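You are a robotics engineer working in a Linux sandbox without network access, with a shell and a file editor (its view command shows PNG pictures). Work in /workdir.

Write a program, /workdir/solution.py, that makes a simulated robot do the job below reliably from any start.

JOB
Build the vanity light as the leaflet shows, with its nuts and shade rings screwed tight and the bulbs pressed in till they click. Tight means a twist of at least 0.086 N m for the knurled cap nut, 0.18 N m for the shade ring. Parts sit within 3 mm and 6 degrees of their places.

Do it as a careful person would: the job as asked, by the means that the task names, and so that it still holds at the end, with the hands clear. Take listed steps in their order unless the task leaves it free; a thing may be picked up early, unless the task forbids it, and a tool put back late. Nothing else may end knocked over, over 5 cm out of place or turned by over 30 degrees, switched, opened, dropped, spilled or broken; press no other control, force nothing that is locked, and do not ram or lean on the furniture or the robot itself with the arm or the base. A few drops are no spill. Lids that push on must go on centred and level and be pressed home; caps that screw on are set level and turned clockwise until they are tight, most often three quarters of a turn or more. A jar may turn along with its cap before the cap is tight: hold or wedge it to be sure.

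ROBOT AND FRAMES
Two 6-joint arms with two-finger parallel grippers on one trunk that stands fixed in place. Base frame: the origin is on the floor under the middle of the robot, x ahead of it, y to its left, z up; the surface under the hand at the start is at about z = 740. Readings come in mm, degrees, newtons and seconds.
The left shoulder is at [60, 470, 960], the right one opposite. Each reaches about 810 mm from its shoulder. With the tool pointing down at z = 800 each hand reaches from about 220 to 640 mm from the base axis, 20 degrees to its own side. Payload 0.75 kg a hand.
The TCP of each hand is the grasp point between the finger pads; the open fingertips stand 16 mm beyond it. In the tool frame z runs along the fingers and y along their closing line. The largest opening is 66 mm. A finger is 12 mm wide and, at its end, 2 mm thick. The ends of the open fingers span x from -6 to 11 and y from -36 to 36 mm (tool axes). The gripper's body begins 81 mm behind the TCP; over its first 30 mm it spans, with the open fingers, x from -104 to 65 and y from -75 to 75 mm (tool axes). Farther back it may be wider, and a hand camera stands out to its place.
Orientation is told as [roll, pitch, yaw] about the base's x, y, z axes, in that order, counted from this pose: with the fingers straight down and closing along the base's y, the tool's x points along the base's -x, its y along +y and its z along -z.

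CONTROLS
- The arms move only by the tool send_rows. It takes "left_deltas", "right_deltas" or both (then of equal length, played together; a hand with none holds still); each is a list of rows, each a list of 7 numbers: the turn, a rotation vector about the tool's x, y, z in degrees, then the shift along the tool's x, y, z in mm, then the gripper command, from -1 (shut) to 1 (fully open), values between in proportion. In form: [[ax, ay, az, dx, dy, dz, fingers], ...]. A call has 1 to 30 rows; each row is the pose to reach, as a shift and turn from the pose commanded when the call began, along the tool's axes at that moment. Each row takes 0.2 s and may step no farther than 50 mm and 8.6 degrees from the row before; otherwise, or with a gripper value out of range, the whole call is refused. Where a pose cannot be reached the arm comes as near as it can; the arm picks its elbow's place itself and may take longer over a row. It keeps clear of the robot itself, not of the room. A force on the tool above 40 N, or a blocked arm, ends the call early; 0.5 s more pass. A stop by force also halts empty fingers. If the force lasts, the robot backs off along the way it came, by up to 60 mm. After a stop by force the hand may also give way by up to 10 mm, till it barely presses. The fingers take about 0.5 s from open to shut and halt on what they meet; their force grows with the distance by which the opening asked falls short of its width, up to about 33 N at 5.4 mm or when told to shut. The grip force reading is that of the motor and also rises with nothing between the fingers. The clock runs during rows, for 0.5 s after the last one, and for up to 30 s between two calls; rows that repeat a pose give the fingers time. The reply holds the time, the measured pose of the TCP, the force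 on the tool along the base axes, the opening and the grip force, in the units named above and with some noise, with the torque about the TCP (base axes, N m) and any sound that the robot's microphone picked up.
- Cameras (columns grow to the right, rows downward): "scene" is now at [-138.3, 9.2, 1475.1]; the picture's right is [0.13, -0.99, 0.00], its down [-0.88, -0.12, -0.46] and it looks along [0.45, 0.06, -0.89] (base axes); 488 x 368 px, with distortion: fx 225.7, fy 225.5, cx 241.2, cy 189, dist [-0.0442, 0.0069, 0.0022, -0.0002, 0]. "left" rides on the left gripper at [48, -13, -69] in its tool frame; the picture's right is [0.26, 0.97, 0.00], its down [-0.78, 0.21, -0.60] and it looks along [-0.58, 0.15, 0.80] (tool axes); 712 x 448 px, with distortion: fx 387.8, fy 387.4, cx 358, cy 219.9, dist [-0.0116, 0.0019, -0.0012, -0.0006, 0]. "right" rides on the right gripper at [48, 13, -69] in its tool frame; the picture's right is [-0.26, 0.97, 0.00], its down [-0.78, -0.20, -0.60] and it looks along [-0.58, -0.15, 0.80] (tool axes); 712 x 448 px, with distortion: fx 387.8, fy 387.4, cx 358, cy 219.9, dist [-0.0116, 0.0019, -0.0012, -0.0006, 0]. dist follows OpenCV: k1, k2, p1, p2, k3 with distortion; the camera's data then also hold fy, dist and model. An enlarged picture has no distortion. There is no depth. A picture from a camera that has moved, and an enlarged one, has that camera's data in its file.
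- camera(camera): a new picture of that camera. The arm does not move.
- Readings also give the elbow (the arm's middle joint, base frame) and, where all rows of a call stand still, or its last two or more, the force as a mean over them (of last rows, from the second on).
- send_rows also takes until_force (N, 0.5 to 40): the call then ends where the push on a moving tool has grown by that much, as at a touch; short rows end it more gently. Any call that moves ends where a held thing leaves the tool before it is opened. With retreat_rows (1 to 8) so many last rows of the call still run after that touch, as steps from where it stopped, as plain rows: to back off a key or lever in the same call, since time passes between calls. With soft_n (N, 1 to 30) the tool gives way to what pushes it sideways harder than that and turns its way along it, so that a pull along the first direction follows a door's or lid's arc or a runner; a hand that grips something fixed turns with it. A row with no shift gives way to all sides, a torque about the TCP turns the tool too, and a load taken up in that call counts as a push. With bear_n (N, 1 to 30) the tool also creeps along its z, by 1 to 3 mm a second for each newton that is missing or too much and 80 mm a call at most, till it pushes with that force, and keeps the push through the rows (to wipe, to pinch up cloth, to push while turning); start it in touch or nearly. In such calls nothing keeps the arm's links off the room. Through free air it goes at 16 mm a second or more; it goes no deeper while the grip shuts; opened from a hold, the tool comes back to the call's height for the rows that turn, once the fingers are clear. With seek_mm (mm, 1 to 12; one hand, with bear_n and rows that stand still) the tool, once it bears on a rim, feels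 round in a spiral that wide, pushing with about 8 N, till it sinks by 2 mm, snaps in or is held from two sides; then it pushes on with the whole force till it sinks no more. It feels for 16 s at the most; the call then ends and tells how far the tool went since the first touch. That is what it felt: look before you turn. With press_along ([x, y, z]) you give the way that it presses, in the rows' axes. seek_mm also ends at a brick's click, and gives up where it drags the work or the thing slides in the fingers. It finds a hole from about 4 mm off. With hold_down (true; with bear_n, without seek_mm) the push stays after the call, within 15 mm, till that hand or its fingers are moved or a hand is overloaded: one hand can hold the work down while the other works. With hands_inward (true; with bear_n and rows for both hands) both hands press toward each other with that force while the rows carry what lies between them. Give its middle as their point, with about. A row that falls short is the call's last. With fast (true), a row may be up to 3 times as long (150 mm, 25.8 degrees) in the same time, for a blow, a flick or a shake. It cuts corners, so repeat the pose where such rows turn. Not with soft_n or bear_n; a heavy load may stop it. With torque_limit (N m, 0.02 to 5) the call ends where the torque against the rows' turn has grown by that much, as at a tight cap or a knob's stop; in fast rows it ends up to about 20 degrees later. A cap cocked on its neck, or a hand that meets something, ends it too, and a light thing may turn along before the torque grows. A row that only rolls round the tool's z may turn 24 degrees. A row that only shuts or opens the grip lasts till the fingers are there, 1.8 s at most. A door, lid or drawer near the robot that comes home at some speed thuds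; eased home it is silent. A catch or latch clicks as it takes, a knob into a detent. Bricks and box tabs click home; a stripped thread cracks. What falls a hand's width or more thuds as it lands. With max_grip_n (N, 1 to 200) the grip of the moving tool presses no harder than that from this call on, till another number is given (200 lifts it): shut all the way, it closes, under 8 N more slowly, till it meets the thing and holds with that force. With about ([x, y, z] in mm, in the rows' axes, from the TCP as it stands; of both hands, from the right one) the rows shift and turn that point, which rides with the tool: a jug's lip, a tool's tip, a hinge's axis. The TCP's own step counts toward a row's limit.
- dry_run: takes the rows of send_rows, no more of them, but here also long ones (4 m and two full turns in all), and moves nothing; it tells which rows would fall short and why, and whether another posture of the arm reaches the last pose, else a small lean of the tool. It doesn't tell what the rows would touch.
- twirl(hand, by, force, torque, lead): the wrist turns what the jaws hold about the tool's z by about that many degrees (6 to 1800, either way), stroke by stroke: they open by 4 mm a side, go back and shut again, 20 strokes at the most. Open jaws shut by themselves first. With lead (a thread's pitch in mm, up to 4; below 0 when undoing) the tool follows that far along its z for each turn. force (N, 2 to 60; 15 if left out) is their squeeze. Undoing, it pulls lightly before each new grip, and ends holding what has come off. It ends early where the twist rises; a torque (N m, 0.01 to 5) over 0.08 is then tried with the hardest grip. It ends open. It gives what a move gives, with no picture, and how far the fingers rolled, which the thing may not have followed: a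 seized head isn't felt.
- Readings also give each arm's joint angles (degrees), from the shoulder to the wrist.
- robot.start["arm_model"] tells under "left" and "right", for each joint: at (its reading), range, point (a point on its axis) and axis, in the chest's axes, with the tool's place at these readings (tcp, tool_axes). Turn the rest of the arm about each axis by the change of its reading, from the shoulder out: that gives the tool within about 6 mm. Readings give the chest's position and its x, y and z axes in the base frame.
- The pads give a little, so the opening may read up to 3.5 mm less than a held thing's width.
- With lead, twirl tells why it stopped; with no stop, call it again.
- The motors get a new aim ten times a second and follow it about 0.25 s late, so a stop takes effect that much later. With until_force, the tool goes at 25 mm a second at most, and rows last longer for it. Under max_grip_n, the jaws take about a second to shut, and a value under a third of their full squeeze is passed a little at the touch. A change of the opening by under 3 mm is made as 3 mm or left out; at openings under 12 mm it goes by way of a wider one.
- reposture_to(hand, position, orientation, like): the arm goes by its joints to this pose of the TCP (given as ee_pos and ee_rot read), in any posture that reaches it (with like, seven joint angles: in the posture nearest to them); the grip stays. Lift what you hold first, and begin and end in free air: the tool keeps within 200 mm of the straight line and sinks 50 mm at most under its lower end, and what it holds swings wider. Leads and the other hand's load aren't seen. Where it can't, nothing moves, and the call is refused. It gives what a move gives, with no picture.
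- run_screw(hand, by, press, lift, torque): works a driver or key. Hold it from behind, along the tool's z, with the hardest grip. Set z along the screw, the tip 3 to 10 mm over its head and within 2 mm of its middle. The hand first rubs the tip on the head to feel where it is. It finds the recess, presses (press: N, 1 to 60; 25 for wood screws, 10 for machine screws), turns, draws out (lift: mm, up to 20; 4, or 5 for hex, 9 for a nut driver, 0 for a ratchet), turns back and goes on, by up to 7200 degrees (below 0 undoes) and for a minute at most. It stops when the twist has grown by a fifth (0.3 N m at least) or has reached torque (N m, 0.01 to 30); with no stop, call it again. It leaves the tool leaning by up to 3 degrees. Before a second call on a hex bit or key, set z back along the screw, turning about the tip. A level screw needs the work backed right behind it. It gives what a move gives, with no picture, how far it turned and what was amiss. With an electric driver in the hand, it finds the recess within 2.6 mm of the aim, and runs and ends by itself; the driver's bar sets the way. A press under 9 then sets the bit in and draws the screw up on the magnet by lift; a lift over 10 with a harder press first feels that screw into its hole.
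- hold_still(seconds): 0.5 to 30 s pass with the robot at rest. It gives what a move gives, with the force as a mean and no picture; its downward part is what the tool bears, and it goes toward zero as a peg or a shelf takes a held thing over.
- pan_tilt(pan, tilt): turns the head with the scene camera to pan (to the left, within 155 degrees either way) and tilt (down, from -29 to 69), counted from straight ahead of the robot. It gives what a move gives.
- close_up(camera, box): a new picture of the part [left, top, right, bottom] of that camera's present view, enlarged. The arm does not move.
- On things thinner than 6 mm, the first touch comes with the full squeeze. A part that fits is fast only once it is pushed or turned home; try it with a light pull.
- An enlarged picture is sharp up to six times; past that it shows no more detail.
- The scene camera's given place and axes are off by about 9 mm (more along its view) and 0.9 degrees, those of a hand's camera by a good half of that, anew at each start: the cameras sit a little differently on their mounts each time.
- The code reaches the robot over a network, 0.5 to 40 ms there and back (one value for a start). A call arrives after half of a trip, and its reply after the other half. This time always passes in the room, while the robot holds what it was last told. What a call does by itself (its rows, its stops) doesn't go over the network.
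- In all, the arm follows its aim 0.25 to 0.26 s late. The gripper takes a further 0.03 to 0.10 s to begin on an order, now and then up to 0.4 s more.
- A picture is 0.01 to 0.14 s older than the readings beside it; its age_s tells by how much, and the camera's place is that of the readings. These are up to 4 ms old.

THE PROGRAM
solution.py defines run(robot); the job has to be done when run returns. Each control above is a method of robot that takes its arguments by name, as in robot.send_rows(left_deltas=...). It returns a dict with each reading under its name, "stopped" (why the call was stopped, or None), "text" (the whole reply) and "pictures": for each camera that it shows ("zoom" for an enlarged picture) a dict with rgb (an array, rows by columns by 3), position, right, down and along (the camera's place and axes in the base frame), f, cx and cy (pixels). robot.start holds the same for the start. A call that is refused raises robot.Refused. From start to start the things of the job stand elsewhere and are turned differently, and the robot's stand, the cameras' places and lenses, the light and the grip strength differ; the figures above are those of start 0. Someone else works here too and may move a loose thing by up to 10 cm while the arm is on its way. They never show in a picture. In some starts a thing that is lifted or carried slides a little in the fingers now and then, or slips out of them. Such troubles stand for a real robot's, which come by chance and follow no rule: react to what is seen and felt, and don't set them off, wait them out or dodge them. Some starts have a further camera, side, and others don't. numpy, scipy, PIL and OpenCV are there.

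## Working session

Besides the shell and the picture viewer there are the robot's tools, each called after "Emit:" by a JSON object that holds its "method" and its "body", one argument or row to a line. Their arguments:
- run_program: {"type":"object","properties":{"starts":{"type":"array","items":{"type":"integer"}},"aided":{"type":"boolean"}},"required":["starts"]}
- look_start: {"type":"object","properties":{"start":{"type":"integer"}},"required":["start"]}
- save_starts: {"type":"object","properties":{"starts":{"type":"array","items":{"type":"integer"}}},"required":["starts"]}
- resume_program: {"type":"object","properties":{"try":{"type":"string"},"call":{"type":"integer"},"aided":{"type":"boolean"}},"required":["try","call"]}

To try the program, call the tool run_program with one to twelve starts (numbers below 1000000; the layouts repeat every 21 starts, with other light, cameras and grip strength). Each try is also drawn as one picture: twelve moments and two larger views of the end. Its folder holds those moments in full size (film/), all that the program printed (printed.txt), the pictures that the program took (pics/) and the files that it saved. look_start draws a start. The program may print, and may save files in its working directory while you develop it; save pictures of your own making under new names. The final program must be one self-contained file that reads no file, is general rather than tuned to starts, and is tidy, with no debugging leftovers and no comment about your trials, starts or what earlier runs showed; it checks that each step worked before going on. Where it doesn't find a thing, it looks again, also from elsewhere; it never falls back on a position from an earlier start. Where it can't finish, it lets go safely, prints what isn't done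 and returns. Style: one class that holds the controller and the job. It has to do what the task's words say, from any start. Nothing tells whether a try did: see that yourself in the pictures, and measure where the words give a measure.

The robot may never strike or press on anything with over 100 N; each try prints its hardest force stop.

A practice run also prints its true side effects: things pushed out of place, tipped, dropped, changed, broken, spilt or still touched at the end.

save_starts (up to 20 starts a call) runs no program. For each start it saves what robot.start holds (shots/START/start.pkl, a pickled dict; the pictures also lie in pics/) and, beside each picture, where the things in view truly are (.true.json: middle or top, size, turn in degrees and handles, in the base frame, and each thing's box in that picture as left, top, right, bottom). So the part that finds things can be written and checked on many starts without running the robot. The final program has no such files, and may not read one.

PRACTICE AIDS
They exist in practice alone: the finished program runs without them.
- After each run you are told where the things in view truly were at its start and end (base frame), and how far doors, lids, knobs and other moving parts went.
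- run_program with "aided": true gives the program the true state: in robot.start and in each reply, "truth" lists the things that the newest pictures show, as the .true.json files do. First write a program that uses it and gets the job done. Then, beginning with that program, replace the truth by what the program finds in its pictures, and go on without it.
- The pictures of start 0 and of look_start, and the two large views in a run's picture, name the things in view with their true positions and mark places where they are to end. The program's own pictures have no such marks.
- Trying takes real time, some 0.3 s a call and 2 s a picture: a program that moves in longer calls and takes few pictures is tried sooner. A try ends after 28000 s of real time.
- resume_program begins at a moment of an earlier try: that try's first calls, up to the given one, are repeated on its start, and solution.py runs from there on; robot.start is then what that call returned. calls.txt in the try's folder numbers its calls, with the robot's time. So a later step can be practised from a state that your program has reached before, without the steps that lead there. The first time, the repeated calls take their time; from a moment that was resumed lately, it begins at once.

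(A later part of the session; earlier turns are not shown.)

```bash
cd /workdir; cat src/things.py src/job.py
```

```text
# ---------------------------------------------------------------- the things (each from the middle of its foot)

def arc(radius, height, middle, first, count):
    return [(radius * math.cos(a), middle + height * math.sin(a)) for a in np.radians(np.linspace(first, 90, count))]


def tube(outer, inner, height):
    return lathe([(inner, 0), (outer, 0), (outer, height), (inner, height)], [0, 1, 2, 3], [1])


TABLE, MAT = 740.0, 749.0
SOCKETS, STUDS = (-140.0, 0.0, 140.0), (-70.0, 70.0)
SOCKET_TOP, STUD_TOP, BAR_TOP = 80.0, 49.5, 38.0
SOCKET = lathe([(0, 33.8), (16, 33.8), (16, 78), (14.2, 80), (11.8, 80), (10.4, 78.4), (10.4, 68.2), (0, 68.2)], [1, 2, 5, 6], [1])
STUD = lathe([(0, 33.8), (2.4, 33.8), (2.4, 48.5), (0, 48.5)], [2], [1])
WOOD, PLATE = block(447.3, 98.5, 0, 15.5), block(398, 46.4, 15.5, 33.8)
FIXTURE = ([(WOOD, pose()), (PLATE, pose())] + [(SOCKET, pose([0, y, 0])) for y in SOCKETS]
           + [(STUD, pose([0, y, 0])) for y in STUDS])
GLOBE = 51.6
SHAPES = {
    "bar": block(410, 56, 0, 22, holes=[(y, 17.0) for y in SOCKETS] + [(y, 3.6) for y in STUDS]),
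    "nut": lathe([(0, 0), (8.85, 0)] + arc(8.85, 6.5, 13.5, 0, 8), [1, 2], range(1, 9)),
    "cup": lathe([(16.5, 0), (23, 0), (26.9, 6), (26.9, 17.5), (16.5, 17.5)], [0, 2, 3, 4], [2]),
    "gasket": lathe([(16.7, 0), (25.1, 0), (25.1, 4), (16.7, 4)], [1, 2, 3], [1]),
    "shade": lathe([(17, 0), (30, 0), (42, 6), (51.7, 14), (58.8, 24), (61.4, 33.8), (58.5, 33.8), (55.8, 24), (48.2, 15),
                    (39, 8), (29, 4.4), (17, 4.4)], [0, 5, 11], [2, 3, 4]),
    "ring": tube(22.7, 17.6, 19.6),
    "bulb": lathe([(0, 0), (8.5, 0), (10, 1.5), (10, 12), (13.5, 12), (13.7, 23.7)] + arc(22.5, 22.5, GLOBE, -46.5, 15),
                  [1, 4, 6], [2] + list(range(4, 20))),
}
STAND = tube(17.5, 11.5, 14)
PEG = tube(16.2, 0.1, 12)


def skin(shape, step):
    """Points on a shape's surface, or for a box on its top and bottom."""
    if shape.kind == "block":
        low, high = shape.lines.min((0, 1)), shape.lines.max((0, 1))
        return np.concatenate([box_points((low[0], high[0]), (low[1], high[1]), (z, z), step) for z in (low[2], high[2])])
    profile = np.concatenate([np.linspace(p, p + d, math.ceil(np.linalg.norm(d) / step), endpoint=False)
                              for p, d in zip(shape.P, shape.D)])
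    return np.concatenate([circle(r, step)[0] * r + UP * z for r, z in profile])


def across(height, pitches, pad=(3.0, FINGERTIP), cost=0.0):
    """Grips across a round part. The point pad (x, z) of the fingers comes to lie at that height of its axis;
    a pitch above zero leans the tool so that its camera is on top."""
    return [Record(T=pose(UP * height, spins(1, math.radians(pitch)) @ DOWN) @ pose([-pad[0], 0, -pad[1]]), cost=cost)
            for pitch in pitches]


def by_wall(radius, height, lean, cost):
    """Grips on the wall of a dish, from outside, with the camera to either side."""
    return [Record(T=pose([radius, 0, height], spins(1, math.radians(lean)) @ spins(2, side * math.pi / 2) @ DOWN)
                   @ pose([-4, 0, -FINGERTIP]), cost=cost) for side in (1, -1)]


PITCHES = (0, 10, -10, 20, -20, 28, -28, 35, -35, 42, -42, 48, -48)
# In the leaflet's order. posts: where along the fixture the parts go. entry, rest, seat: the heights of a part's
# foot where it meets its post, where it is let go, and where it ends. opening, width: of the fingers.
KINDS = {
    "bar": Record(posts=(0.0,), entry=59.5, rest=16.0, seat=16.0, opening=66, width=55.5,
                  grips=[Record(T=pose(UP * 22, spins(2, math.pi / 2) @ DOWN), cost=0.0)]),
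    "nut": Record(posts=STUDS, entry=STUD_TOP, rest=41.0, seat=BAR_TOP, opening=32, width=17.0,
                  grips=across(5, PITCHES) + across(10, PITCHES, cost=1.5)),
    "cup": Record(posts=SOCKETS, entry=SOCKET_TOP, rest=BAR_TOP, seat=BAR_TOP, opening=66, width=52.5, grips=across(9, PITCHES)),
    "gasket": Record(posts=SOCKETS, entry=SOCKET_TOP, rest=62.0, seat=55.5, opening=63, width=49.5,
                     grips=across(2, PITCHES, pad=(3, 12)) + across(0.5, PITCHES[:5], cost=2.5)),
    "shade": Record(posts=SOCKETS, entry=SOCKET_TOP, rest=59.5, seat=59.5, opening=20, width=3.6,
                    grips=by_wall(57.3, 23.7, 18, 0.0) + by_wall(55.2, 21.0, 30, 2.0)),
    "ring": Record(posts=SOCKETS, entry=SOCKET_TOP, rest=71.0, seat=64.0, opening=59, width=44.3, grips=across(8, PITCHES)),
    "bulb": Record(posts=SOCKETS, entry=SOCKET_TOP, rest=71.0, seat=68.2, opening=58, width=44.0,
                   grips=across(GLOBE, (0, -10, -20, -30, -37, -44, -51, -58, -65), pad=(3, 8))
                   + across(GLOBE, (30, 40, 50, 60), pad=(3, 8), cost=6.0)),
}
# The mat and what is fixed on it, from the fixture's place at the start. The leaflet stands behind the mat.
MAT_SIDES, LEAFLET_SIDES = ((-160, 180), (-475, 475)), ((240, 400), (-270, 270))
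ON_MAT = [(STAND, pose([x, 440, 0])) for x in (-75, 10, 95)] + [(PEG, pose([130, y, 0])) for y in (45, 125, 205)]
MAP_CORNER, MAP_SIZE, CELL = np.array([100, -800]), (420, 950), 2.0
STAND_OFF, RELAY_COST = 60.0, 8.0


def cells(X):
    """The cells of the height map that points lie over."""
    return tuple(np.clip(((X[..., k] - MAP_CORNER[k]) / CELL).astype(int), 0, MAP_SIZE[k] - 1) for k in (0, 1))


def overlap(heights, poses, points):
    """For each pose, how deep the lowest of the points that it carries lies in a height map."""
    X = points @ np.swapaxes(poses[..., :3, :3], -1, -2) + poses[..., None, :3, 3]
    return (heights[cells(X)] - X[..., 2]).max(-1)


def lying(kind, place, heading):
    """The pose of a bulb or nut that lies on its side with its middle over a place, its top toward heading."""
    shape = SHAPES[kind]
    R = spins(2, heading) @ spins(1, math.radians(77 if kind == "bulb" else 90))
    low = (shape.P[:, 1] * R[2, 2] - shape.P[:, 0] * abs(R[2, 0])).min()
    return pose(place - R @ shape.middle * [1, 1, 0] - UP * low, R)


class Hitch(Exception):
    """A step went wrong and has to be tried again."""


class VanityLight:
    """Builds the vanity light. Poses are in the base frame, as the calibrated arms know it."""

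    def __init__(self, robot):
        self.robot = robot
        self.arms = [self.new_arm("left", 1), self.new_arm("right", -1)]
        self.take_readings(robot.start)
        self.fixture = self.mat = None
        self.doubt = np.diag(np.r_[ARM_SPREAD, ARM_SPREAD, 100, 100, 0.3] ** 2)
        self.parts = []
        self.slots = [Record(kind=kind, y=y, part=None, done=False) for kind in KINDS for y in KINDS[kind].posts]

    # ------------------------------------------------------------ where the arms are

    def new_arm(self, name, side):
        start = self.robot.start
        shoulder = np.array(start["arm_model"][name]["point"][1]) + np.round(start["chest position"])
        arm = Record(name=name, side=side, shoulder=shoulder, error=np.zeros(18), mount=camera_mount(side),
                     lead=np.zeros((2, 6)), way=np.ones(6, int), aim=None, sure=False, opening=OPENING,
                     held=None, parked=False)
        arm.told_mount = inverse(self.told_pose(arm, start)) @ view_of(start["pictures"][name]).T
        return arm

    @staticmethod
    def told_pose(arm, reply):
        R = Rotation.from_euler("xyz", reply[arm.name + "_ee_rot"], degrees=True).as_matrix()
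        return pose(reply[arm.name + "_ee_pos"], R @ DOWN)

    def take_readings(self, reply):
        self.reply = reply
        for arm in self.arms:
            arm.q = backward(shifted(self.told_pose(arm, reply), -arm.shoulder))[0]
            arm.gap = reply[arm.name + "_finger_gap"]
            if reply["stopped"] or arm.aim is None:
                arm.aim, arm.sure = arm.q, False

    @staticmethod
    def tool(arm, q=None):
        """The pose of the fingers at the joint readings q (one set or many), or at the present ones."""
        e = arm.error
        return pose(arm.shoulder + e[6:9], turn(e[9:12])) @ forward((arm.q if q is None else q) + e[:6]) @ moved(pose(), e[12:])

    @staticmethod
    def joints(arm, T):
        """The inverse of tool(), with the wrist's distance from the shoulder."""
        e = arm.error
        q, distance = backward(inverse(pose(arm.shoulder + e[6:9], turn(e[9:12]))) @ T @ inverse(moved(pose(), e[12:])))
        return q - e[:6], distance

    def sighting_model(self, view):
        """How the fixture, as a view shows it, moves with the unknowns (both arms' errors, the fixture's place),
        and the scatter that they do not explain."""
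        arm, p = view.arm, view.tool[:3, 3]
        first, out = 18 * (arm.side < 0), lever(self.fixture[:3, 3] - p)
        J = np.zeros((6, 39))
        J[:, first:first + 18] = out @ np.hstack([jacobian(view.q + arm.error[:6]), lever(p - arm.shoulder),
                                                  np.kron(np.eye(2), view.tool[:3, :3])])
        J[[0, 1, 5], [36, 37, 38]] = -1
        return J, out @ spread_of([0.35, 0.35, 0.7], 0.15) @ out.T

    def unsettle_fixture(self, shift, degrees):
        """The fixture stands loose; after a touch its place is less sure."""
        self.doubt[36:, 36:] += np.diag([shift, shift, math.radians(degrees)]) ** 2

    def calibrate(self, view, fit):
        """A Kalman step: corrects the arm's errors and the fixture's place by a fit of the fixture."""
        J, scatter = self.sighting_model(view)
        scatter = scatter + 2 * np.linalg.inv(fit.information + 1e-6 * np.eye(6))
        miss = difference(self.fixture, fit.T)
        self.doubt[:36, :36] += np.diag(np.kron([view.arm.side > 0, view.arm.side < 0], 0.03 * ARM_SPREAD) ** 2)
        surprise = miss @ np.linalg.solve(J @ self.doubt @ J.T + scatter, miss)
        if surprise > 25:
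            self.unsettle_fixture(max(5.0, np.linalg.norm(miss[:2])), max(1.0, abs(math.degrees(miss[5]))))
        gain = self.doubt @ J.T @ np.linalg.inv(J @ self.doubt @ J.T + scatter)
        step = gain @ miss
        self.doubt -= gain @ J @ self.doubt
        self.doubt = (self.doubt + self.doubt.T) / 2
        for k, arm in enumerate(self.arms):
            arm.error = arm.error + step[18 * k:18 * k + 18]
        self.note('    calib %.2f n%d chi %.0f' % (fit.score, fit.count, surprise), difference(fit.T @ inverse(self.fixture) @ view.tool, view.tool) * D6, 'fixture', step[36:] * [1, 1, 57.3])  #dbg
        self.fixture = moved(self.fixture, np.r_[step[36:38], 0, 0, 0, step[38]])
        self.placed(view)

    # ------------------------------------------------------------ moving

    def lead(self, arm, q):
        """How far the joints' commands must lead them, going the way that they last went."""
        return (friction(q) + arm.lead)[arm.way, range(6)]

    def jump(self, arm, T):
        """Goes to T by the joints. From then on the commanded pose is known, which rows count from."""
        q = self.joints(arm, T)[0]
        arm.way = (q > arm.q).astype(int)
        arm.aim, arm.sure = q + self.lead(arm, q), True
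        aim = shifted(forward(arm.aim), arm.shoulder)
        angles = Rotation.from_matrix(aim[:3, :3] @ DOWN).as_euler("xyz", degrees=True)
        self.take_readings(self.robot.reposture_to(hand=arm.name, position=aim[:3, 3].tolist(), orientation=angles.tolist()))

    def rows_for(self, arm, path):
        """Rows that carry the soft joints along a path of (joint readings, opening) in spite of their friction."""
        back, last, rows = inverse(forward(arm.aim)), arm.q, []
        arm.asked = np.zeros(6, bool)
        for q, opening in path:
            if q is not None:
                go = abs(q - last) > np.where((q > last) == arm.way, 0.3, 1) * LEAST_STEP
                arm.way = np.where(go, q > last, arm.way)
                arm.aim = np.where(go, q + self.lead(arm, q), arm.aim)
                arm.asked |= go
                last = np.where(go, q, last)
            T, arm.opening = back @ forward(arm.aim), arm.opening if opening is None else opening
            rows.append(np.r_[np.degrees(rotvec(T)), T[:3, 3], 2 * arm.opening / OPENING - 1])
        return rows

    def follow(self, *moves, free=True, **options):
        """Plays paths, given as pairs of arm and path, together. A move through free air must run to its end,
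        and teaches the joints' friction."""
        length = max(len(path) for _, path in moves)
        for first in range(0, length, 30):
            rows = {arm.name + "_deltas": np.array(self.rows_for(arm, (path + [(None, None)] * length)[first:min(first + 30, length)]))
                    for arm, path in moves}
            pace = {"fast": True} if any(map(too_long, rows.values())) else {}
            self.take_readings(self.robot.send_rows(**{k: v.tolist() for k, v in rows.items()}, **pace, **options))
            if self.reply["stopped"]:
                if free:
                    raise Hitch("a move was stopped: " + self.reply["stopped"])
                return
        for arm, _ in moves:
            if free and arm.sure and self.joints(arm, self.tool(arm))[1] < 550:
                surprise = np.clip(arm.aim - arm.q - self.lead(arm, arm.q), -0.006, 0.006)
                arm.lead[arm.way, range(6)] += 0.15 * surprise * arm.asked

    def paced(self, arm, joints, pace=1.0, ease=True):
        """A path of evenly paced rows along a chain of joint readings, easing out at its end."""
        T = self.tool(arm, joints)
        turns = Rotation.from_matrix(np.swapaxes(T[:-1, :3, :3], 1, 2) @ T[1:, :3, :3]).magnitude()
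        times = np.max([np.linalg.norm(np.diff(T[:, :3, 3], axis=0), axis=1) / 60, turns / 0.33,
                        abs(np.diff(joints, axis=0)).max(1) / 0.4], 0) / pace
        times = np.r_[0, np.cumsum(times + 1e-6)]
        end = times[-1] - ease * min(0.2, 0.3 * times[-1])
        at = np.r_[np.linspace(0, end, math.ceil(end) + 1)[1:], [times[-1]] * ease]
        return [(q, None) for q in np.transpose([np.interp(at, times, angles) for angles in joints.T])]

    def straight(self, arm, *poses, pace=1.0, ease=True):
        """A path in straight lines through poses. A first row takes up the joints' slack, so that the tool
        sets out the right way."""
        poses = [self.tool(arm)] + list(poses)
        chain = [moved(a, difference(b, a) * t) for a, b in zip(poses, poses[1:]) for t in (0.25, 0.5, 0.75, 1)]
        joints = self.joints(arm, np.array(poses[:1] + chain))[0]
        slack = np.clip(joints[1] - arm.q, -1.1 * LEAST_STEP, 1.1 * LEAST_STEP)
        turns_back = (slack[1] > 0) != arm.way[1]
        return [(arm.q + slack, None)] * int(turns_back) + self.paced(arm, joints, pace, ease)

    def go(self, arm, *poses, pace=1.0, **options):
        self.follow((arm, self.straight(arm, *poses, pace=pace)), **options)

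    def grip(self, arm, opening, **options):
        self.follow((arm, [(None, opening)]), **options)

    def raised(self, arm, T, height):
        """The joints for T raised by that much, and drawn in if it would be out of reach."""
        wrist = T[:3, 3] - HAND * T[:3, 2] + UP * height - arm.shoulder
        shift = UP * height - unit(wrist) * max(np.linalg.norm(wrist) - 585, 0) * (height > 0)
        return np.clip(self.joints(arm, shifted(T, shift))[0], *LIMITS) if height else self.joints(arm, T)[0]

    def fly(self, arm, T, opening=None, first=()):
        """Goes to T in an arc that keeps the hand and its load clear of everything, after the path first."""
        for other in self.arms:
            if other is not arm and not other.parked:
                other.parked = arm.parked = True
                self.fly(other, self.parking(other))
                other.parked = True
        arm.parked = False
        q = next((q for q, _ in reversed(first) if q is not None), arm.q)
        points = np.r_[BODY, finger_points(max(arm.gap, opening or 0))]
        if arm.held:
            points = np.r_[points, carry(arm.held.T, skin(SHAPES[arm.held.part.kind], 14))]
        ground, heights = self.relief().wide, (0, 30, 60, 100, 160)
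        ups, downs = ([self.raised(arm, P, height) for height in heights] for P in (self.tool(arm, q), T))
        ways = self.tool(arm, np.linspace(np.array(ups)[:, None], np.array(downs)[None], 18))
        want = np.maximum(overlap(ground, ways, points) + 25, 0)
        cost = want.max(0) + want.mean(0) + 0.04 * np.add.outer(heights, heights)
        up, down = np.unravel_index(np.argmin(cost), cost.shape)
        stops = [q, ups[up], downs[down], downs[0]]
        legs = self.paced(arm, np.concatenate([np.linspace(a, b, 6) for a, b in zip(stops, stops[1:])]))
        path = list(first) + [(q, opening) for q, _ in legs]
        if not arm.sure:
            self.follow((arm, path[:-1]))
            self.jump(arm, T)
        else:
            self.follow((arm, path))

    @staticmethod
    def parking(arm):
        return pose(arm.shoulder + [290, 0, 20], DOWN)

    def settle(self, arm, goal, point, within, tries=3):
        """Brings a point of the tool's frame to where it lies at the pose goal, most exactly in the level.
        The wrist does the fine part. Returns how far off the point still is in the level."""
        for attempt in range(tries + 1):
            T = self.tool(arm)
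            miss = difference(goal @ pose(point), T @ pose(point))
            off = np.linalg.norm(miss[:2])
            self.note('    settle', miss * D6)  #dbg
            if off < within * (1 + 0.15 * attempt) and abs(miss[2]) < 2.8 or attempt == tries:
                return off
            J = lever(T[:3, :3] @ point) @ jacobian(arm.q + arm.error[:6])
            weight = 1 / np.array([0.1, 0.1, 1.3, 0.012, 0.012, 0.012])
            for joints in ([3, 4], [0, 4], [3, 4, 5], [0, 3, 4, 5], [0, 1, 3, 4, 5], [0, 2, 3, 4, 5], [0, 1, 2, 3, 4, 5]):
                step = np.zeros(6)
                step[joints] = np.linalg.lstsq(weight[:, None] * J[:, joints], weight * miss, rcond=None)[0]
                if np.linalg.norm(weight * (miss - J @ step)) < 1.8:
                    break
            self.follow((arm, [(arm.q + step, None)]))
```

```bash
cd /workdir; cat src/look.py src/plan.py
```

```text
    # ------------------------------------------------------------ looking

    def snap(self, arm, box=None):
        """A picture from the hand, or an enlarged part of it."""
        if box is None:
            view = view_of(self.robot.camera(camera=arm.name)["pictures"][arm.name])
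        else:
            view = view_of(self.robot.close_up(camera=arm.name, box=[float(v) for v in box])["pictures"]["zoom"])
        view.arm, view.gap = arm, arm.gap
        view.q = backward(shifted(view.T @ inverse(arm.told_mount), -arm.shoulder))[0]
        return self.placed(view)

    def placed(self, view):
        """Gives a view its camera's pose and what blocks it, by the present calibration."""
        view.tool = self.tool(view.arm, view.q)
        view.T = view.tool @ view.arm.mount
        view.screens = [(solid, view.tool) for solid in finger_screens(view.gap)]
        return view

    def find_mount(self, arm, views):
        """Finds how the camera sits on the hand from where the fingers show."""
        rgb = np.median([view.rgb for view in views], 0).astype(np.uint8)
        still = [Record(**{**vars(view), "T": pose(), "screens": []}) for view in views]
        blend = Record(**{**vars(still[0]), "image": smoothed(rgb)})
        solids = [(solid, inverse(camera_mount(arm.side))) for solid in fingers(views[0].gap)]
        starts = [(score, pose(np.r_[shift * (100 + depth) / blend.f, depth])) for depth in range(-16, 17, 4)
                  for score, shift in scored_shifts(blend, edges_of(blend, [(s, shifted(T, UP * depth)) for s, T in solids]), 90, 2)]
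        fits = [fit_body([blend], solids, T, spread_of(6, 0.6), reaches=(14, 8, 4, 2), prior=pose())
                for _, T in sorted(starts, key=lambda start: -start[0])[:8]]
        fit = fit_body(still, solids, max(fits, key=lambda f: f.score).T, spread_of(5, 0.5), reaches=(4, 2, 2), prior=pose())
        arm.mount = camera_mount(arm.side) @ inverse(fit.T)
        return fit.score

    def pose_of(self, part):
        """Where a part is: on the fixture, in a hand or by itself."""
        arm = next((arm for arm in self.arms if arm.held and arm.held.part is part), None)
        return self.tool(arm) @ arm.held.T if arm else self.fixture @ part.T if part.slot else part.T

    def landmarks(self):
        """What shows the fixture's place exactly, in its frame, and the parts that only hide it."""
        rings = [part for part in self.parts if part.slot and part.slot.done and part.kind == "ring"]
        marks = FIXTURE + [(SHAPES["ring"], part.T) for part in rings]
        return marks, [(SHAPES[part.kind], self.pose_of(part)) for part in self.parts if not any(part is r for r in rings)]

    def sight_fixture(self, view):
        """Fits the fixture near where it is expected, and learns from that. Tells whether it was there."""
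        marks, screens = self.landmarks()
        J, scatter = self.sighting_model(view)
        spread = 3 * (J @ self.doubt @ J.T + scatter)
        edges = edges_of(view, [(s, self.fixture @ T) for s, T in marks], screens + view.screens, 7)
        if len(edges.X) < 25:
            self.note('    fixture hidden', len(edges.X))  #dbg
            return None
        rows = normal_rows(view, edges, self.fixture[:3, 3])
        radius = float(np.clip(2 * np.sqrt(((rows @ spread) * rows).sum(1)).max(), 8, 70))
        middle = edges.X.mean(0)
        starts = [self.fixture] + [shifted(self.fixture, on_level(view, project(view, middle) + shift, middle[2]) - middle)
                                   for shift in (best_shifts(view, edges, radius, 2) if radius > 16 else [])]
        fit = max((fit_body([view], marks, T, spread, screens, (12, 8, 4, 2), self.fixture) for T in starts), key=lambda f: f.score)
        if fit.score < 0.42:
            self.note('    fixture not seen %.2f n%d' % (fit.score, fit.count))  #dbg
            return False
        self.calibrate(view, fit)
        return True

    def fit_part(self, views, kind, guesses, spread, radius=0, screens=()):
        """The best fit of a part to views, from each guessed pose and from the likeliest shifts of it."""
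        shape, view, fits = SHAPES[kind], views[0], []
        for T in guesses:
            middle = carry(T, shape.middle)
            edges = edges_of(view, [(shape, T)], list(screens) + view.screens)
            shifts = best_shifts(view, edges, radius, 3) if radius and len(edges.X) > 12 else []
            ray = carry(inverse(view.T), middle)
            for shift in shifts or [np.zeros(2)]:
                start = pose(middle + view.T[:3, :2] @ (shift / view.f * ray[2]), T)
                fits.append(fit_body(views, [(shape, pose(-shape.middle))], start, spread, screens, (12, 8, 4, 2), pose(middle, T)))
        fit = max(fits, key=lambda f: f.score)
        fit.T = fit.T @ pose(-shape.middle)
        return fit

    def sight_load(self, view):
        """Measures how the part lies in the fingers."""
        held = view.arm.held
        kind = held.part.kind
        T, axes = view.tool @ held.T, np.kron(np.eye(2), view.tool[:3, :3])
        spread = axes @ spread_of([2.5, 1.0, 2.5], [2.5, 5, 2.5]) @ axes.T
        guesses = [view.tool @ pose([3, 0, 12], spins(1, angle)) @ pose([-3, 0, -12]) @ held.T for angle in (-0.15, 0.15)]
        fit = self.fit_part([view], kind, [T], spread, 24)
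        if fit.score < 0.55:
            fit = max(fit, self.fit_part([view], kind, guesses, spread, 24), key=lambda f: f.score)
        self.note('    load %.2f n%d' % (fit.score, fit.count), difference(inverse(view.tool) @ fit.T, held.T) * D6, 'at', (inverse(view.tool) @ fit.T)[:3, 3], 'gap', view.gap)  #dbg
        if fit.score > 0.3:
            held.T = inverse(view.tool) @ fit.T
        elif kind == "gasket":
            raise Hitch("the gasket is not in the fingers")

    # ------------------------------------------------------------ planning

    def relief(self, without=None):
        """Height maps of all that stands on the table: one with room for the fingers, one with room for the hand."""
        solids = [(shape, self.fixture @ T) for shape, T in FIXTURE] + [(shape, self.mat @ T) for shape, T in ON_MAT]
        solids += [(SHAPES[part.kind], self.pose_of(part)) for part in self.parts
                   if part is not without and not any(arm.held and arm.held.part is part for arm in self.arms)]
        heights = np.full(MAP_SIZE, TABLE, np.float32)
        for (xs, ys), z in ((MAT_SIDES, MAT), (LEAFLET_SIDES, MAT + 210)):
            corners = carry(self.mat, [(xs[i], ys[j], 0) for i, j in ((0, 0), (0, 1), (1, 1), (1, 0))])
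            cv2.fillConvexPoly(heights, np.column_stack(cells(corners)[::-1]).astype(np.int32), z)
        for shape, T in solids:
            if not hasattr(shape, "skin"):
                shape.skin = skin(shape, 3.5)
            X = carry(T, shape.skin)
            np.maximum.at(heights, cells(X), X[:, 2])
        tight, wide = (cv2.dilate(heights, cv2.getStructuringElement(cv2.MORPH_ELLIPSE, (n, n))) for n in (5, 13))
        return Record(tight=tight, wide=wide)

    def effort(self, arm, poses, opening, ground):
        """How awkward it is for the arm to take the tool through poses (an array: steps, choices, 4, 4).
        The first step is where the work is done."""
        q, distance = self.joints(arm, poses)
        able = ((q > LIMITS[0]) & (q < LIMITS[1])).all((0, -1)) & (distance < REACH).all(0) & (np.ptp(q[..., 5], axis=0) < 1)
        q, distance, poses = q[0, able], distance[:, able], poses[:, able]
        touch = np.maximum(overlap(ground.tight, poses, finger_points(opening)), 0).max(0, initial=0)
        knock = np.maximum(overlap(ground.wide, poses, BODY) + 8, 0).max(0, initial=0)
        lean = np.degrees(np.arccos(np.clip(-poses[0, :, 2, 2], -1, 1)))
        cost = np.full(able.shape, np.inf)
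        cost[able] = (np.maximum(distance[0] - 530, 0) ** 2 / 400 + np.maximum(distance.max(0) - 575, 0) / 6 + (lean / 28) ** 2
                      + np.maximum(0.6 - q[:, 4], 0) * 10 + 0.7 * abs(q[:, 3]) + 0.25 * abs(q[:, 5]) + np.maximum(abs(q[:, 5]) - 2.6, 0) * 10
                      + np.where(touch < 14, touch, 4 * touch) + 0.7 * knock + np.maximum(knock - 10, 0) * 3)
        return cost

    def stances(self, arm, kind, P, grips, ground, rises=None):
        """For each grip, the cost of the best way to hold a part at P, and the part's pose spun for that way.
        The hand comes along its fingers; with rises, it also comes down from those heights."""
        angles = np.radians(np.arange(0, 360, 180 if kind == "bar" else 10))
        spun = np.array([P @ pose(R=R) for R in spins(2, angles)])
        T = (spun[:, None] @ np.array([grip.T for grip in grips])).reshape(-1, 4, 4)
        steps = [T, T @ pose([0, 0, -25]), T @ pose([0, 0, -STAND_OFF])] + [pose(UP * rise) @ T for rise in rises or ()]
        cost = self.effort(arm, np.array(steps), KINDS[kind].opening, ground).reshape(len(angles), -1)
        return cost.min(0), spun[cost.argmin(0)]

    def slot_options(self, arm, kind, grips, ground):
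        spec, options = KINDS[kind], []
        for slot in self.slots:
            if slot.kind == kind and slot.part is None:
                cost, poses = self.stances(arm, kind, self.fixture @ pose([0, slot.y, spec.rest]), grips, ground,
                                           [spec.entry - spec.rest + 25])
                options.append(Record(cost=1.3 * cost, poses=poses, slot=slot))
        return options

    def resting_places(self, kind, arms, ground):
        """Free places on the mat within reach of these arms, as poses of a part that rests there."""
        (x0, x1), (y0, y1) = MAT_SIDES
        X = carry(self.mat, box_points((x0 + 35, x1 - 35), (y0 + 35, y1 - 35), (0, 0), 12))
        room = cv2.distanceTransform((ground.tight < MAT + 2).astype(np.uint8), cv2.DIST_L2, 5)[cells(X)] * CELL
        room = room - {"bulb": 45, "bar": 100}.get(kind, SHAPES[kind].size)
        far = np.array([np.linalg.norm((X - arm.shoulder)[:, :2], axis=1) for arm in arms])
        cost = (np.maximum(abs(far - 400) - 90, 0) ** 2).sum(0) / 2000 + np.maximum(30 - room, 0) / 4 + 1e3 * (room < 6)
        places = []
        while len(places) < (2 if kind == "bulb" else 4) and cost.min() < 100:
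            places.append(X[np.argmin(cost)])
            cost[np.linalg.norm(X - places[-1], axis=1) < 50] = np.inf
        if kind == "bulb":
            return [lying("bulb", place, heading) for place in places for heading in np.arange(8) * math.pi / 4]
        return [pose(place, self.mat) for place in places]

    def relay_options(self, arm, kind, grips, ground):
        """Places where the arm can put a part down so that it, or the other arm, takes it from there to a slot."""
        options, own = [], KINDS[kind].grips
        for taker in self.arms:
            onward = np.min([option.cost for option in self.slot_options(taker, kind, own, ground)], 0) + [g.cost for g in own]
            for P in self.resting_places(kind, (arm, taker), ground) if onward.min() < 40 else ():
                then = (self.stances(taker, kind, P, own, ground)[0] + onward).min()
                if then < 60:
                    cost, poses = self.stances(arm, kind, P, grips, ground, [30])
                    options.append(Record(cost=cost + then + RELAY_COST, poses=poses, slot=None))
        return options

    def cheapest(self, arm, kind, grips, before, ground, beat=np.inf):
        """The best grip and goal, given what each grip has cost before: a slot, or else a place on the way."""
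        options = self.slot_options(arm, kind, grips, ground)
        if before.min() + RELAY_COST + 2 < min(beat, min((option.cost + before).min() for option in options)):
            options += self.relay_options(arm, kind, grips, ground)
        option = min(options, key=lambda option: (option.cost + before).min())
        k = np.argmin(option.cost + before)
        return Record(cost=option.cost[k] + before[k], grip=k, goal=option.poses[k], slot=option.slot)

    def plan_pick(self, kind):
        """Which part of this kind to take next, with which arm and how."""
        grips, choices, best = KINDS[kind].grips, [], Record(cost=np.inf)
        for part in self.parts:
            if part.kind == kind and part.slot is None:
                ground = self.relief(without=part)
                for arm in self.arms:
                    cost, poses = self.stances(arm, kind, part.T, grips, ground)
                    cost = cost + [grip.cost + 3 * sum(failed is grip for failed in part.failed) for grip in grips]
                    choices.append(Record(arm=arm, part=part, cost=cost + 2 * len(part.failed), poses=poses, ground=ground))
        for choice in sorted(choices, key=lambda choice: choice.cost.min()):
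            if choice.cost.min() < best.cost:
                way = self.cheapest(choice.arm, kind, grips, choice.cost, choice.ground, best.cost)
                if way.cost < best.cost:
                    best = Record(cost=way.cost, arm=choice.arm, part=choice.part, grip=grips[way.grip], P=choice.poses[way.grip], way=way)
        return best
```

```bash
cd /workdir; cat harness.py exp8.py; cat dev.py | head -80; cat mont.py
```

```text
import os, pickle, time, traceback
class Logged:
    """dev only: logs all calls (pictures without pixels: they lie in pics/)"""
    def __init__(self, robot):
        self.r=robot; self.start=robot.start; self.Refused=robot.Refused; self.log=[]; self.job=None; self.notes=open('notes.txt','w'); self.t=robot.start.get('time_s',0); self.n=0; self.t0=time.time()
    def strip(self,r): return {**r,'pictures':{c:{a:b for a,b in p.items() if a!='rgb'} for c,p in r['pictures'].items()}}
    def note(self,*a): print(f'[{self.n} {self.t:.1f}]',*a,file=self.notes,flush=True)
    def __getattr__(self,n):
        f=getattr(self.r,n)
        def call(**k):
            try: r=f(**k)
            except self.Refused as e: self.note('REFUSED',n,e); raise
            self.t=r.get('time_s',self.t); self.n+=1
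            st={a.name:dict(aim=None if a.aim is None else a.aim.copy(),way=a.way.copy(),lead=a.lead.copy(),asked=getattr(a,'asked',None),before=a.q.copy()) for a in self.job.arms} if self.job else None
            self.log.append((n,k,self.strip(r),st))
            if r['stopped']: self.note('STOPPED',n,r['stopped'])
            for line in r['text'].split('\n'):
                if n not in('camera','close_up') and not line.startswith(('time_s','left_','right_','chest','head pan','left joints','right joints','stops so far','stopped in')) and line.strip(): self.note('   >',n,line[:400])
            return r
        return call
    def save(self): pickle.dump((self.strip(self.start),self.log),open('log.pkl','wb')); self.note('real seconds',round(time.time()-self.t0))
    def keep(self):
        pickle.dump({k:v for k,v in vars(self.job).items() if k not in('robot','note','reply')},open(f'state_{self.n}.pkl','wb')); self.note('KEPT',self.n)
def run(robot):
    np.set_printoptions(precision=2,suppress=True,linewidth=200)
    r=Logged(robot)
    if 'RESUME' in globals():
        job=Dev.__new__(Dev); job.robot=r; r.n=RESUME[1]
        if os.path.exists(f'/workdir/runs/{RESUME[0]}/state_{r.n}.pkl'):
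            vars(job).update(pickle.load(open(f'/workdir/runs/{RESUME[0]}/state_{r.n}.pkl','rb'))); job.reply=robot.start
    else: job=Dev(r)
    r.job=job; job.note=r.note
    try: job.main()
    except Exception:
        r.note(traceback.format_exc()); print(traceback.format_exc()[-300:])
    finally: r.save()
D6=np.array([1,1,1,57.3,57.3,57.3])
class Dev(VanityLight):
    def survey(self):
        L,R=self.arms; V={'left':[],'right':[]}
        def at(a,y): return pose([235,y,1100],spins(2,math.radians(-15*a.side))@DOWN)
        self.jump(L,at(L,700)); self.jump(R,at(R,-340))
        for a in self.arms: V[a.name].append(self.snap(a))
        for l,r in ((450,-200),(200,-80)):
            self.follow((L,self.path_through(L,[at(L,l)])),(R,self.path_through(R,[at(R,r)])))
            for a in self.arms: V[a.name].append(self.snap(a))
        self.T={}
        for r in [self.robot.start]+[l[2] for l in self.robot.log]:
            for t in r.get('truth',[]): self.T[(t['name'],tuple(t['centre']))]=t
        g=np.mean([t['centre'] for t in self.T.values() if 'gasket' in t['name']],0); self.fixture=pose([g[0]-130,g[1]-125,MAT])
        self.note(list(self.T))
        for a in self.arms:
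            self.note('mount',self.find_mount(a,V[a.name]))
            for v in V[a.name]:
                self.placed(v); f=self.fixture_fit(v,[moved(self.fixture,[0,0,0,0,0,y]) for y in (-.05,0,.05)],60)
                if f and f.score>.5 and f.count>100: self.add_sighting(v,f); self.calibrate()
    def near(self,name,x,y):
        return min((t for t in self.T.values() if name in t['name']),key=lambda t:math.hypot(t['centre'][0]-x,t['centre'][1]-y))
    def over(self,arm,p,yaw=None):
        b=math.atan2(p[1]-arm.shoulder[1],p[0]-arm.shoulder[0])
        return pose(p,spins(2,b if yaw is None else math.radians(yaw))@DOWN)
    def state(self,a,tag,T=None):
        r=self.reply; t=self.tool(a)
        self.note(tag,'tcp',t[:3,3]-self.fixture[:3,3],'err',None if T is None else difference(t,T)*D6,'F',r[a.name+'_force'],'Tz',r[a.name+'_ft_torque'][2],'q6 %.1f'%np.degrees(a.q[5]),'gap',a.gap,'grip',r[a.name+'_grasp_force'])
    def look(self,a,zoom=False,fit=False):
        v=self.last=self.snap(a)
        if fit:
            f=fit_body([v],FIXTURE[:1]+FIXTURE[2:]+(self.mounted or FIXTURE[1:2]),self.fixture,spread_of(4,1),[(SHAPES[a.held.kind],v.tool@a.held.T)] if a.held else [],reaches=(14,10,6,3,2))
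            self.note('look',round(f.score,2),f.count,difference(f.T@inverse(self.fixture)@v.tool,v.tool)*D6)
            if f.score>.45 and f.count>60: self.add_sighting(v,f); self.calibrate(); self.placed(v)
        if zoom:
            u=project(v,carry(v.tool,[1.5,0,18])); self.snap(a,[u[0]-178,max(u[1]-112,0),u[0]+178,max(u[1]-112,0)+224])
        for t in self.robot.log[-1][2].get('truth',[]):
            if np.linalg.norm(np.array(t['centre'])-v.tool[:3,3])<80: self.note('   truth',t['name'],np.array(t['centre'])-self.fixture[:3,3],'in tool',carry(inverse(v.tool),t['centre']),t['yaw'],t['tilt'])
        return v
    def follow(self,*m,may=False,**k):
        ok=super().follow(*m,**k); assert ok or may; return ok
    def fitpart(self,v,kind,T,spread,least=.45,radius=50):
        S=SHAPES[kind]; m=carry(T,S.middle); e=edges_of(v,[(S,T)],v.screens)
        f=max((fit_body([v],[(S,pose(-S.middle))],shifted(T,on_level(v,project(v,m)+sh,m[2])-m)@pose(S.middle),spread,reaches=(12,8,4,2)) for sh in [np.zeros(2)]+(best_shifts(v,e,radius,3) if radius else [])),key=lambda f:f.score); P=f.T@pose(-S.middle)
        self.note('fit',kind,round(f.score,2),f.count,difference(P,T)*D6,'in tool',(inverse(v.tool)@P)[:3,3]); assert f.score>least; return P
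    def fly(self,a,P,opening=None,z=905):
        top=self.tool(a); top[2,3]=max(top[2,3],z); Q=P.copy(); Q[2,3]=max(Q[2,3],z); self.go(a,top,Q,P,opening=opening)
    def pick(self,a,kind,P,grip,open_to,spread=spread_of([5,5,2],1),rise=30,**k):
        self.fly(a,P@grip@pose([0,0,-65]),open_to); P=self.fitpart(self.look(a),kind,P,spread); T=P@grip
        pre=T@pose([0,0,-(8 if kind in('gasket','bar','cup') else 14)-(SHAPES[kind].middle[2]*2-4 if kind!='bulb' and kind!='shade' else 8)])
        self.go(a,pre,taut=True); self.state(a,'pre',pre); self.note('settle',self.settle(a,pre,np.array([0,0,16.]),0.7,T[:3,2]))
        self.go(a,T,pace=.5); self.state(a,'at',T); self.follow((a,[(None,0)]),**k); self.state(a,'shut',T); H=inverse(self.tool(a))@P
        T=self.tool(a); self.go(a,shifted(T,[0,0,rise]),pace=.25,taut=True); self.state(a,'lifted',shifted(T,[0,0,rise])); v=self.look(a)
        a.held=Record(kind=kind,T=inverse(v.tool)@self.fitpart(v,kind,v.tool@H,spread_of(2,4),.3,0))
    def best(self,a,poses,q6=0):
        q,d=self.joints(a,np.array(poses)); cost=np.maximum(d-560,0)/10+(np.maximum(LIMITS[0]-q,0)+np.maximum(q-LIMITS[1],0)).sum(1)*100+abs(q[:,5]-q6)*.5+abs(q[:,3])*.5+np.maximum(.7-q[:,4],0)*5
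        i=np.argmin(cost); self.note('best',i,cost[i],np.degrees(q[i]),d[i]); return i
    def spun(self,a,p,grip,q6=0):
        Rs=[spins(2,t) for t in np.radians(np.arange(0,360,10))]
        return pose(p,Rs[self.best(a,[pose(p,R)@grip for R in Rs],q6)])
    def onto(self,a,y,z,R=None,q6=0):
        P=self.spun(a,carry(self.fixture,[0,y,z]),inverse(a.held.T),q6) if R is None else pose(carry(self.fixture,[0,y,z]),R)
        self.fly(a,shifted(P@inverse(a.held.T),[0,0,35]),z=880); self.look(a,fit=True); T=P@inverse(a.held.T); self.go(a,T,taut=True); self.state(a,'hover',T)
        v=self.look(a,zoom=True,fit=a.held.kind!='bar'); a.held.T=inverse(v.tool)@self.fitpart(v,a.held.kind,v.tool@a.held.T,spread_of(1,2),.25,0); T=P@inverse(a.held.T)
        self.note('settle',self.settle(a,T,a.held.T[:3,3],0.45)); self.state(a,'settled',T); return T
    def down(self,a,T,steps):
        for d in steps:
            G=shifted(T,[0,0,-d]); ok=self.go(a,G,pace=.2,learn=False,may=True); self.state(a,f'down {d}',G)
            if self.tool(a)[2,3]-G[2,3]>3.5 or not ok: return False
        return True
    def raw(self,a,name,**k):
        self.take_readings(getattr(self.robot,name)(**k)); self.state(a,name)
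        if self.reply['stopped']: a.aim=a.q
    def rows(self,a,rows,**k): self.raw(a,'send_rows',**{a.name+'_deltas':rows},**k)
    def still(self,a,n=3,**k): self.rows(a,[[0,0,0,0,0,0,2*a.opening/66-1]]*n,**k)
    def leave(self,a,opening,kind,y,z,**k):
        self.follow((a,[(None,opening)]),**k); self.state(a,'open'); self.jump(a,self.tool(a)@pose([0,0,-50])); a.held=None; self.mounted.append((SHAPES[kind],pose([0,y,z]))); self.look(a,zoom=True,fit=True); self.last=None; self.robot.keep()
    def foot(self,name,x,y):
        t=self.near(name,x,y); return np.array(t['centre'])-[0,0,t['size'][2]/2]
    def upright(self,a,kind,name,x,y,tips,open_to,q6=0,**k):
        grip=pose([0,0,tips+16],DOWN)@pose([-1.5,0,0]); self.pick(a,kind,self.spun(a,self.foot(name,x,y),grip,q6),grip,open_to,**k)
    def tz(self,a): self.note('      torque about tool z %.3f'%(self.tool(a)[:3,2]@self.reply[a.name+'_ft_torque']))
    def screw(self,a,open_to,limit):
        o=2*open_to/66-1; total=0
        for stroke in range(5):
            n=int((math.radians(166)-a.q[5])/math.radians(24)); self.note('stroke rows',n)
            for part in (n//2,n-n//2):
                q=a.q[5]; self.rows(a,[[0,0,24*(i+1),0,0,0,-1] for i in range(part)],bear_n=3,torque_limit=limit); total+=a.q[5]-q; self.tz(a); self.note('total',np.degrees(total))
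                if self.reply['stopped']: break
            self.look(a)
            if self.reply['stopped']: break
            back=(np.degrees(a.q[5])+160)/5
            self.rows(a,[[0,0,0,0,0,0,o]]); self.rows(a,[[0,0,-back*(i+1),0,0,0,o] for i in range(5)],fast=True); self.rows(a,[[0,0,0,0,0,0,-1]])
        self.look(a,zoom=True); self.last=None; self.robot.keep()
        for d in (2,2,2,2):
            self.rows(a,[[0,0,d,0,0,0,-1]]*3); self.tz(a)
        self.look(a)
    def nut(self):
        L,R=self.arms; self.go(R,self.over(R,[330,-330,950]))
        self.pick(L,'bar',pose(self.foot('bar',327,50)),pose([0,0,21],spins(2,-math.pi/2)@DOWN),66)
        T=self.onto(L,0,SOCKET_TOP+3-19,R=np.eye(3))
        if not self.down(L,T,[10,20,44,51]) and self.tool(L)[2,3]>MAT+42: self.still(L,bear_n=4,seek_mm=3)
        self.leave(L,66,'bar',0,16); self.go(L,self.over(L,[330,330,950]))
        self.upright(R,'nut','nut',420,-320,3,34); T=self.onto(R,-70,STUD_TOP+3,q6=-2)
        self.down(R,T,[5,8,11]); self.look(R); self.last=None; self.robot.keep()
        if self.tool(R)[2,3]-T[2,3]>-4.5: self.still(R,bear_n=4,seek_mm=3); self.look(R)
        self.screw(R,26,.1); self.leave(R,30,'nut',-70,38)
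    def shade(self,a,x,y,sy):
        t=math.radians(18); d=np.array([-1.,0,0]); z=-UP*math.cos(t)-d*math.sin(t); xx=np.cross(UP,d)*a.side
        grip=pose(d*57.3+UP*23.7,np.c_[xx,np.cross(z,xx),z])@pose([-4,0,-16]); p=self.foot('dish',x,y)
        P=pose(p,spins(2,math.atan2(p[1]-a.shoulder[1],p[0]-60))); self.best(a,[P@grip]); self.pick(a,'shade',P,grip,22)
        p=carry(self.fixture,[0,sy,0]); T=self.onto(a,sy,SOCKET_TOP+4,spins(2,math.atan2(p[1]-a.shoulder[1],p[0]-60))); self.down(a,T,[10,26,48]); self.look(a); self.leave(a,16,'shade',sy,35)
    def ring(self):
        L,R=self.arms; self.go(L,self.over(L,[330,400,950])); self.shade(R,562,-307,-140)
        self.upright(R,'ring','ring',548,-157,6,60); T=self.onto(R,-140,SOCKET_TOP+3); self.down(R,T,[7,13]); self.look(R); self.last=None; self.robot.keep()
        if self.tool(R)[2,3]-T[2,3]>-5: self.still(R,bear_n=4,seek_mm=3); self.look(R)
        self.screw(R,54,.2); self.leave(R,56,'ring',-140,62)
    def bulb(self):
        L,R=self.arms; self.go(R,self.over(R,[330,-330,950]))
        self.upright(L,'gasket','gasket',573,255,-1.5,64); T=self.onto(L,0,SOCKET_TOP+3); self.down(L,T,[8,25]); self.look(L); self.leave(L,60,'gasket',0,35)
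        c=np.array(self.near('bulb',342,574)['centre']); S=SHAPES['bulb']; mid=pose(-S.middle)
        self.fly(L,self.over(L,c+[-20,0,130]),66); v=self.look(L)
        f=max((fit_body([v],[(S,mid)],pose(c,spins(2,a)@spins(1,math.radians(76))),spread_of(4,[3,3,15]),reaches=(20,14,8,4,2)) for a in np.arange(12)*math.pi/6),key=lambda f:f.score)
        B=f.T@mid; self.note('bulb',f.score,B[:3,3],B[:3,2]); b=unit(-B[:3,2]*[1,1,0]); t=math.radians(40)
        z=-UP*math.cos(t)+b*math.sin(t); x=UP*math.sin(t)+b*math.cos(t); T=pose(carry(B,[0,0,GLOBE]),np.c_[x,np.cross(z,x),z])@pose([-3,0,-8]); self.best(L,[T])
        self.pick(L,'bulb',B,inverse(B)@T,64,spread=spread_of(4,4),rise=50)
        R0=self.spun(L,carry(self.fixture,[0,140,SOCKET_TOP]),inverse(L.held.T)); self.go(L,shifted(self.tool(L),[0,0,90]),pose([380,300,880],R0)@inverse(L.held.T))
        T=self.onto(L,140,SOCKET_TOP+4,R0); self.last=None; self.robot.keep(); self.down(L,T,[8,12,16]); self.look(L); way=(-L.held.T[:3,2]).tolist()
        for n in (8,16,24):
            self.still(L,n=5,bear_n=n,press_along=way); self.look(L)
            if 'click' in self.robot.log[-2][2]['text']: break
        self.leave(L,58,'bulb',140,68)
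    def main(self):
        self.survey(); [self.nut,self.ring,self.bulb][int(os.getcwd().split('start')[-1])//21]()
import sys,pickle,json,glob,os
sys.path.insert(0,'/workdir/src')
from vision import *
from PIL import Image
np.set_printoptions(precision=2,suppress=True,linewidth=200)
def load(png):
    d=json.load(open(png[:-4]+'.json')); d['rgb']=np.array(Image.open(png).convert('RGB')); return view_of(d)
def draw(view,solids,screens=(),scale=2,col=(0,255,0),img=None,spacing=4):
    if img is None: img=cv2.resize(view.rgb,None,fx=scale,fy=scale,interpolation=cv2.INTER_CUBIC)
    e=edges_of(view,solids,list(screens)+getattr(view,'screens',[]),spacing)
    for u in e.uv:
        p=np.round((u+0.5)*scale-0.5).astype(int); cv2.circle(img,tuple(map(int,p)),1 if scale>1.5 else 0,col,-1)
    return img
def save(img,name='/workdir/m1.png'): Image.fromarray(img).save(name)
def grid(imgs,cols):
    h=max(i.shape[0] for i in imgs);w=max(i.shape[1] for i in imgs);rows=(len(imgs)+cols-1)//cols
    M=np.zeros((rows*h,cols*w,3),np.uint8)
    for k,i in enumerate(imgs): M[k//cols*h:k//cols*h+i.shape[0],k%cols*w:k%cols*w+i.shape[1]]=i
    return M
from kin import rpy,R0,qof,ik,fk,SH,rz,ry,rx
def pics(run):
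    log,truth=pickle.load(open(f'/workdir/runs/{run}/log.pkl','rb')); out=[]; last=None
    for n,k,r,p,cmd in log:
        if 'time_s' in r: last=r
        for c,pic in p.items(): out.append(Record(cam=k.get('camera',c),zoom=c=='zoom',pic=pic,r=last,cmd=cmd))
    return out,truth
def toolpose(r,h): return pose(r[h+'_ee_pos'],rpy(r[h+'_ee_rot']))
NOM={}
for h,s in (('left',1),('right',-1)):
    al=unit([-0.5777,0.153*s,0.8018]); ri=unit(np.cross(UP,al))*-1; NOM[h]=pose([48,-13*s,-69],np.c_[ri,np.cross(al,ri),al])
def allpts(view,solids,eye,spacing):
    out=[]
    for shape,T in solids:
        own=carry(inverse(T),eye); distance=max(np.linalg.norm(own-shape.middle)-0.5*min(shape.size,100),40)
        step=np.exp(np.round(np.log(spacing*distance/view.f[0])*3)/3)
        X,al,o=outline(shape,own,step); out.append((carry(T,X),al@T[:3,:3].T,o@T[:3,:3].T))
    return [np.concatenate(v) for v in zip(*out)]
def bundle(obs,x0,sig,reaches,spacing=5,x=None,verbose=True):
    """obs: list of (view, build(x)->(solids,screens,Tcam), idx)"""
    x=np.array(x0 if x is None else x,float); x0=np.array(x0,float); sig=np.array(sig,float)
    for reach in reaches:
        data=[]
        for view,build,idx in obs:
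            S,scr,view.T=build(x); eye=view.T[:3,3].copy()
            X,al,o=allpts(view,S,eye,spacing); C=carry(inverse(view.T),X); uv=pixels(view,C)
            keep=(C[:,2]>20)&(uv>4).all(1)&(uv<view.size-5).all(1)
            for shape,T in list(S)+list(scr):
                b=inverse(T); keep[keep]=~hides(shape,carry(b,(X+0.4*o)[keep]),carry(b,eye))
            if keep.sum()<5: continue
            t=unit(project(view,X[keep]+0.1*al[keep])-uv[keep]); e=Record(X=X[keep],uv=uv[keep],tangent=t,normal=np.c_[-t[:,1],t[:,0]])
            off,worth=edge_peaks(view,e,reach+2); J=np.zeros((keep.sum(),len(idx)))
            for k,i in enumerate(idx):
                for eps in (1e-4*sig[i],-1e-4*sig[i]):
                    y=x.copy(); y[i]+=eps; S2,_,Tc=build(y); X2=allpts(view,S2,eye,spacing)[0]
                    if len(X2)==len(X): J[:,k]=((pixels(view,carry(inverse(Tc),X2[keep]))-e.uv)*e.normal).sum(1)/eps; break
            data.append((J,np.array(idx),off,worth))
        step=np.zeros(len(x))
        for width in np.geomspace(reach*0.6,max(reach*0.25,0.7),5):
            H=np.diag(1/sig**2); g=-(x-x0)/sig**2; sc=[]
            for J,idx,off,worth in data:
                miss=off-(J@step[idx])[:,None]; vote=worth*np.exp(-0.5*(miss/width)**2); tot=vote.sum(1)
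                target=(vote*off).sum(1)/np.maximum(tot,1e-9); w=tot/(tot+0.15)*np.minimum(tot+0.2,1)/(2*max(width,1))
                H[np.ix_(idx,idx)]+=J.T@(J*w[:,None]); g[idx]+=J.T@(w*target); sc.append((worth*np.exp(-0.5*miss**2)).max(1).mean())
            step=np.linalg.solve(H,g)
        x+=step
        if verbose: print('reach',reach,'score',np.mean(sc).round(3),np.min(sc).round(3))
    for view,build,idx in obs: view.T=build(x)[2]
    return x,np.sqrt(np.diag(np.linalg.inv(H))),np.array(sc)
import sys
from PIL import Image, ImageDraw
def mont(files,out,cols=2,scale=1.0):
    ims=[Image.open(f).convert('RGB') for f in files]
    w=int(max(i.width for i in ims)*scale);h=int(max(i.height for i in ims)*scale)
    rows=(len(ims)+cols-1)//cols
    M=Image.new('RGB',(w*cols,h*rows))
    for k,(i,f) in enumerate(zip(ims,files)):
        s=min(w/i.width,h/i.height)
        i=i.resize((int(i.width*s),int(i.height*s)),Image.LANCZOS)
        ImageDraw.Draw(i).text((3,3),f.split('/')[-1],fill=(255,0,255))
        M.paste(i,((k%cols)*w,(k//cols)*h))
    M.save(out)
if __name__=='__main__':
    mont(sys.argv[4:],sys.argv[1],int(sys.argv[2]),float(sys.argv[3]))
```

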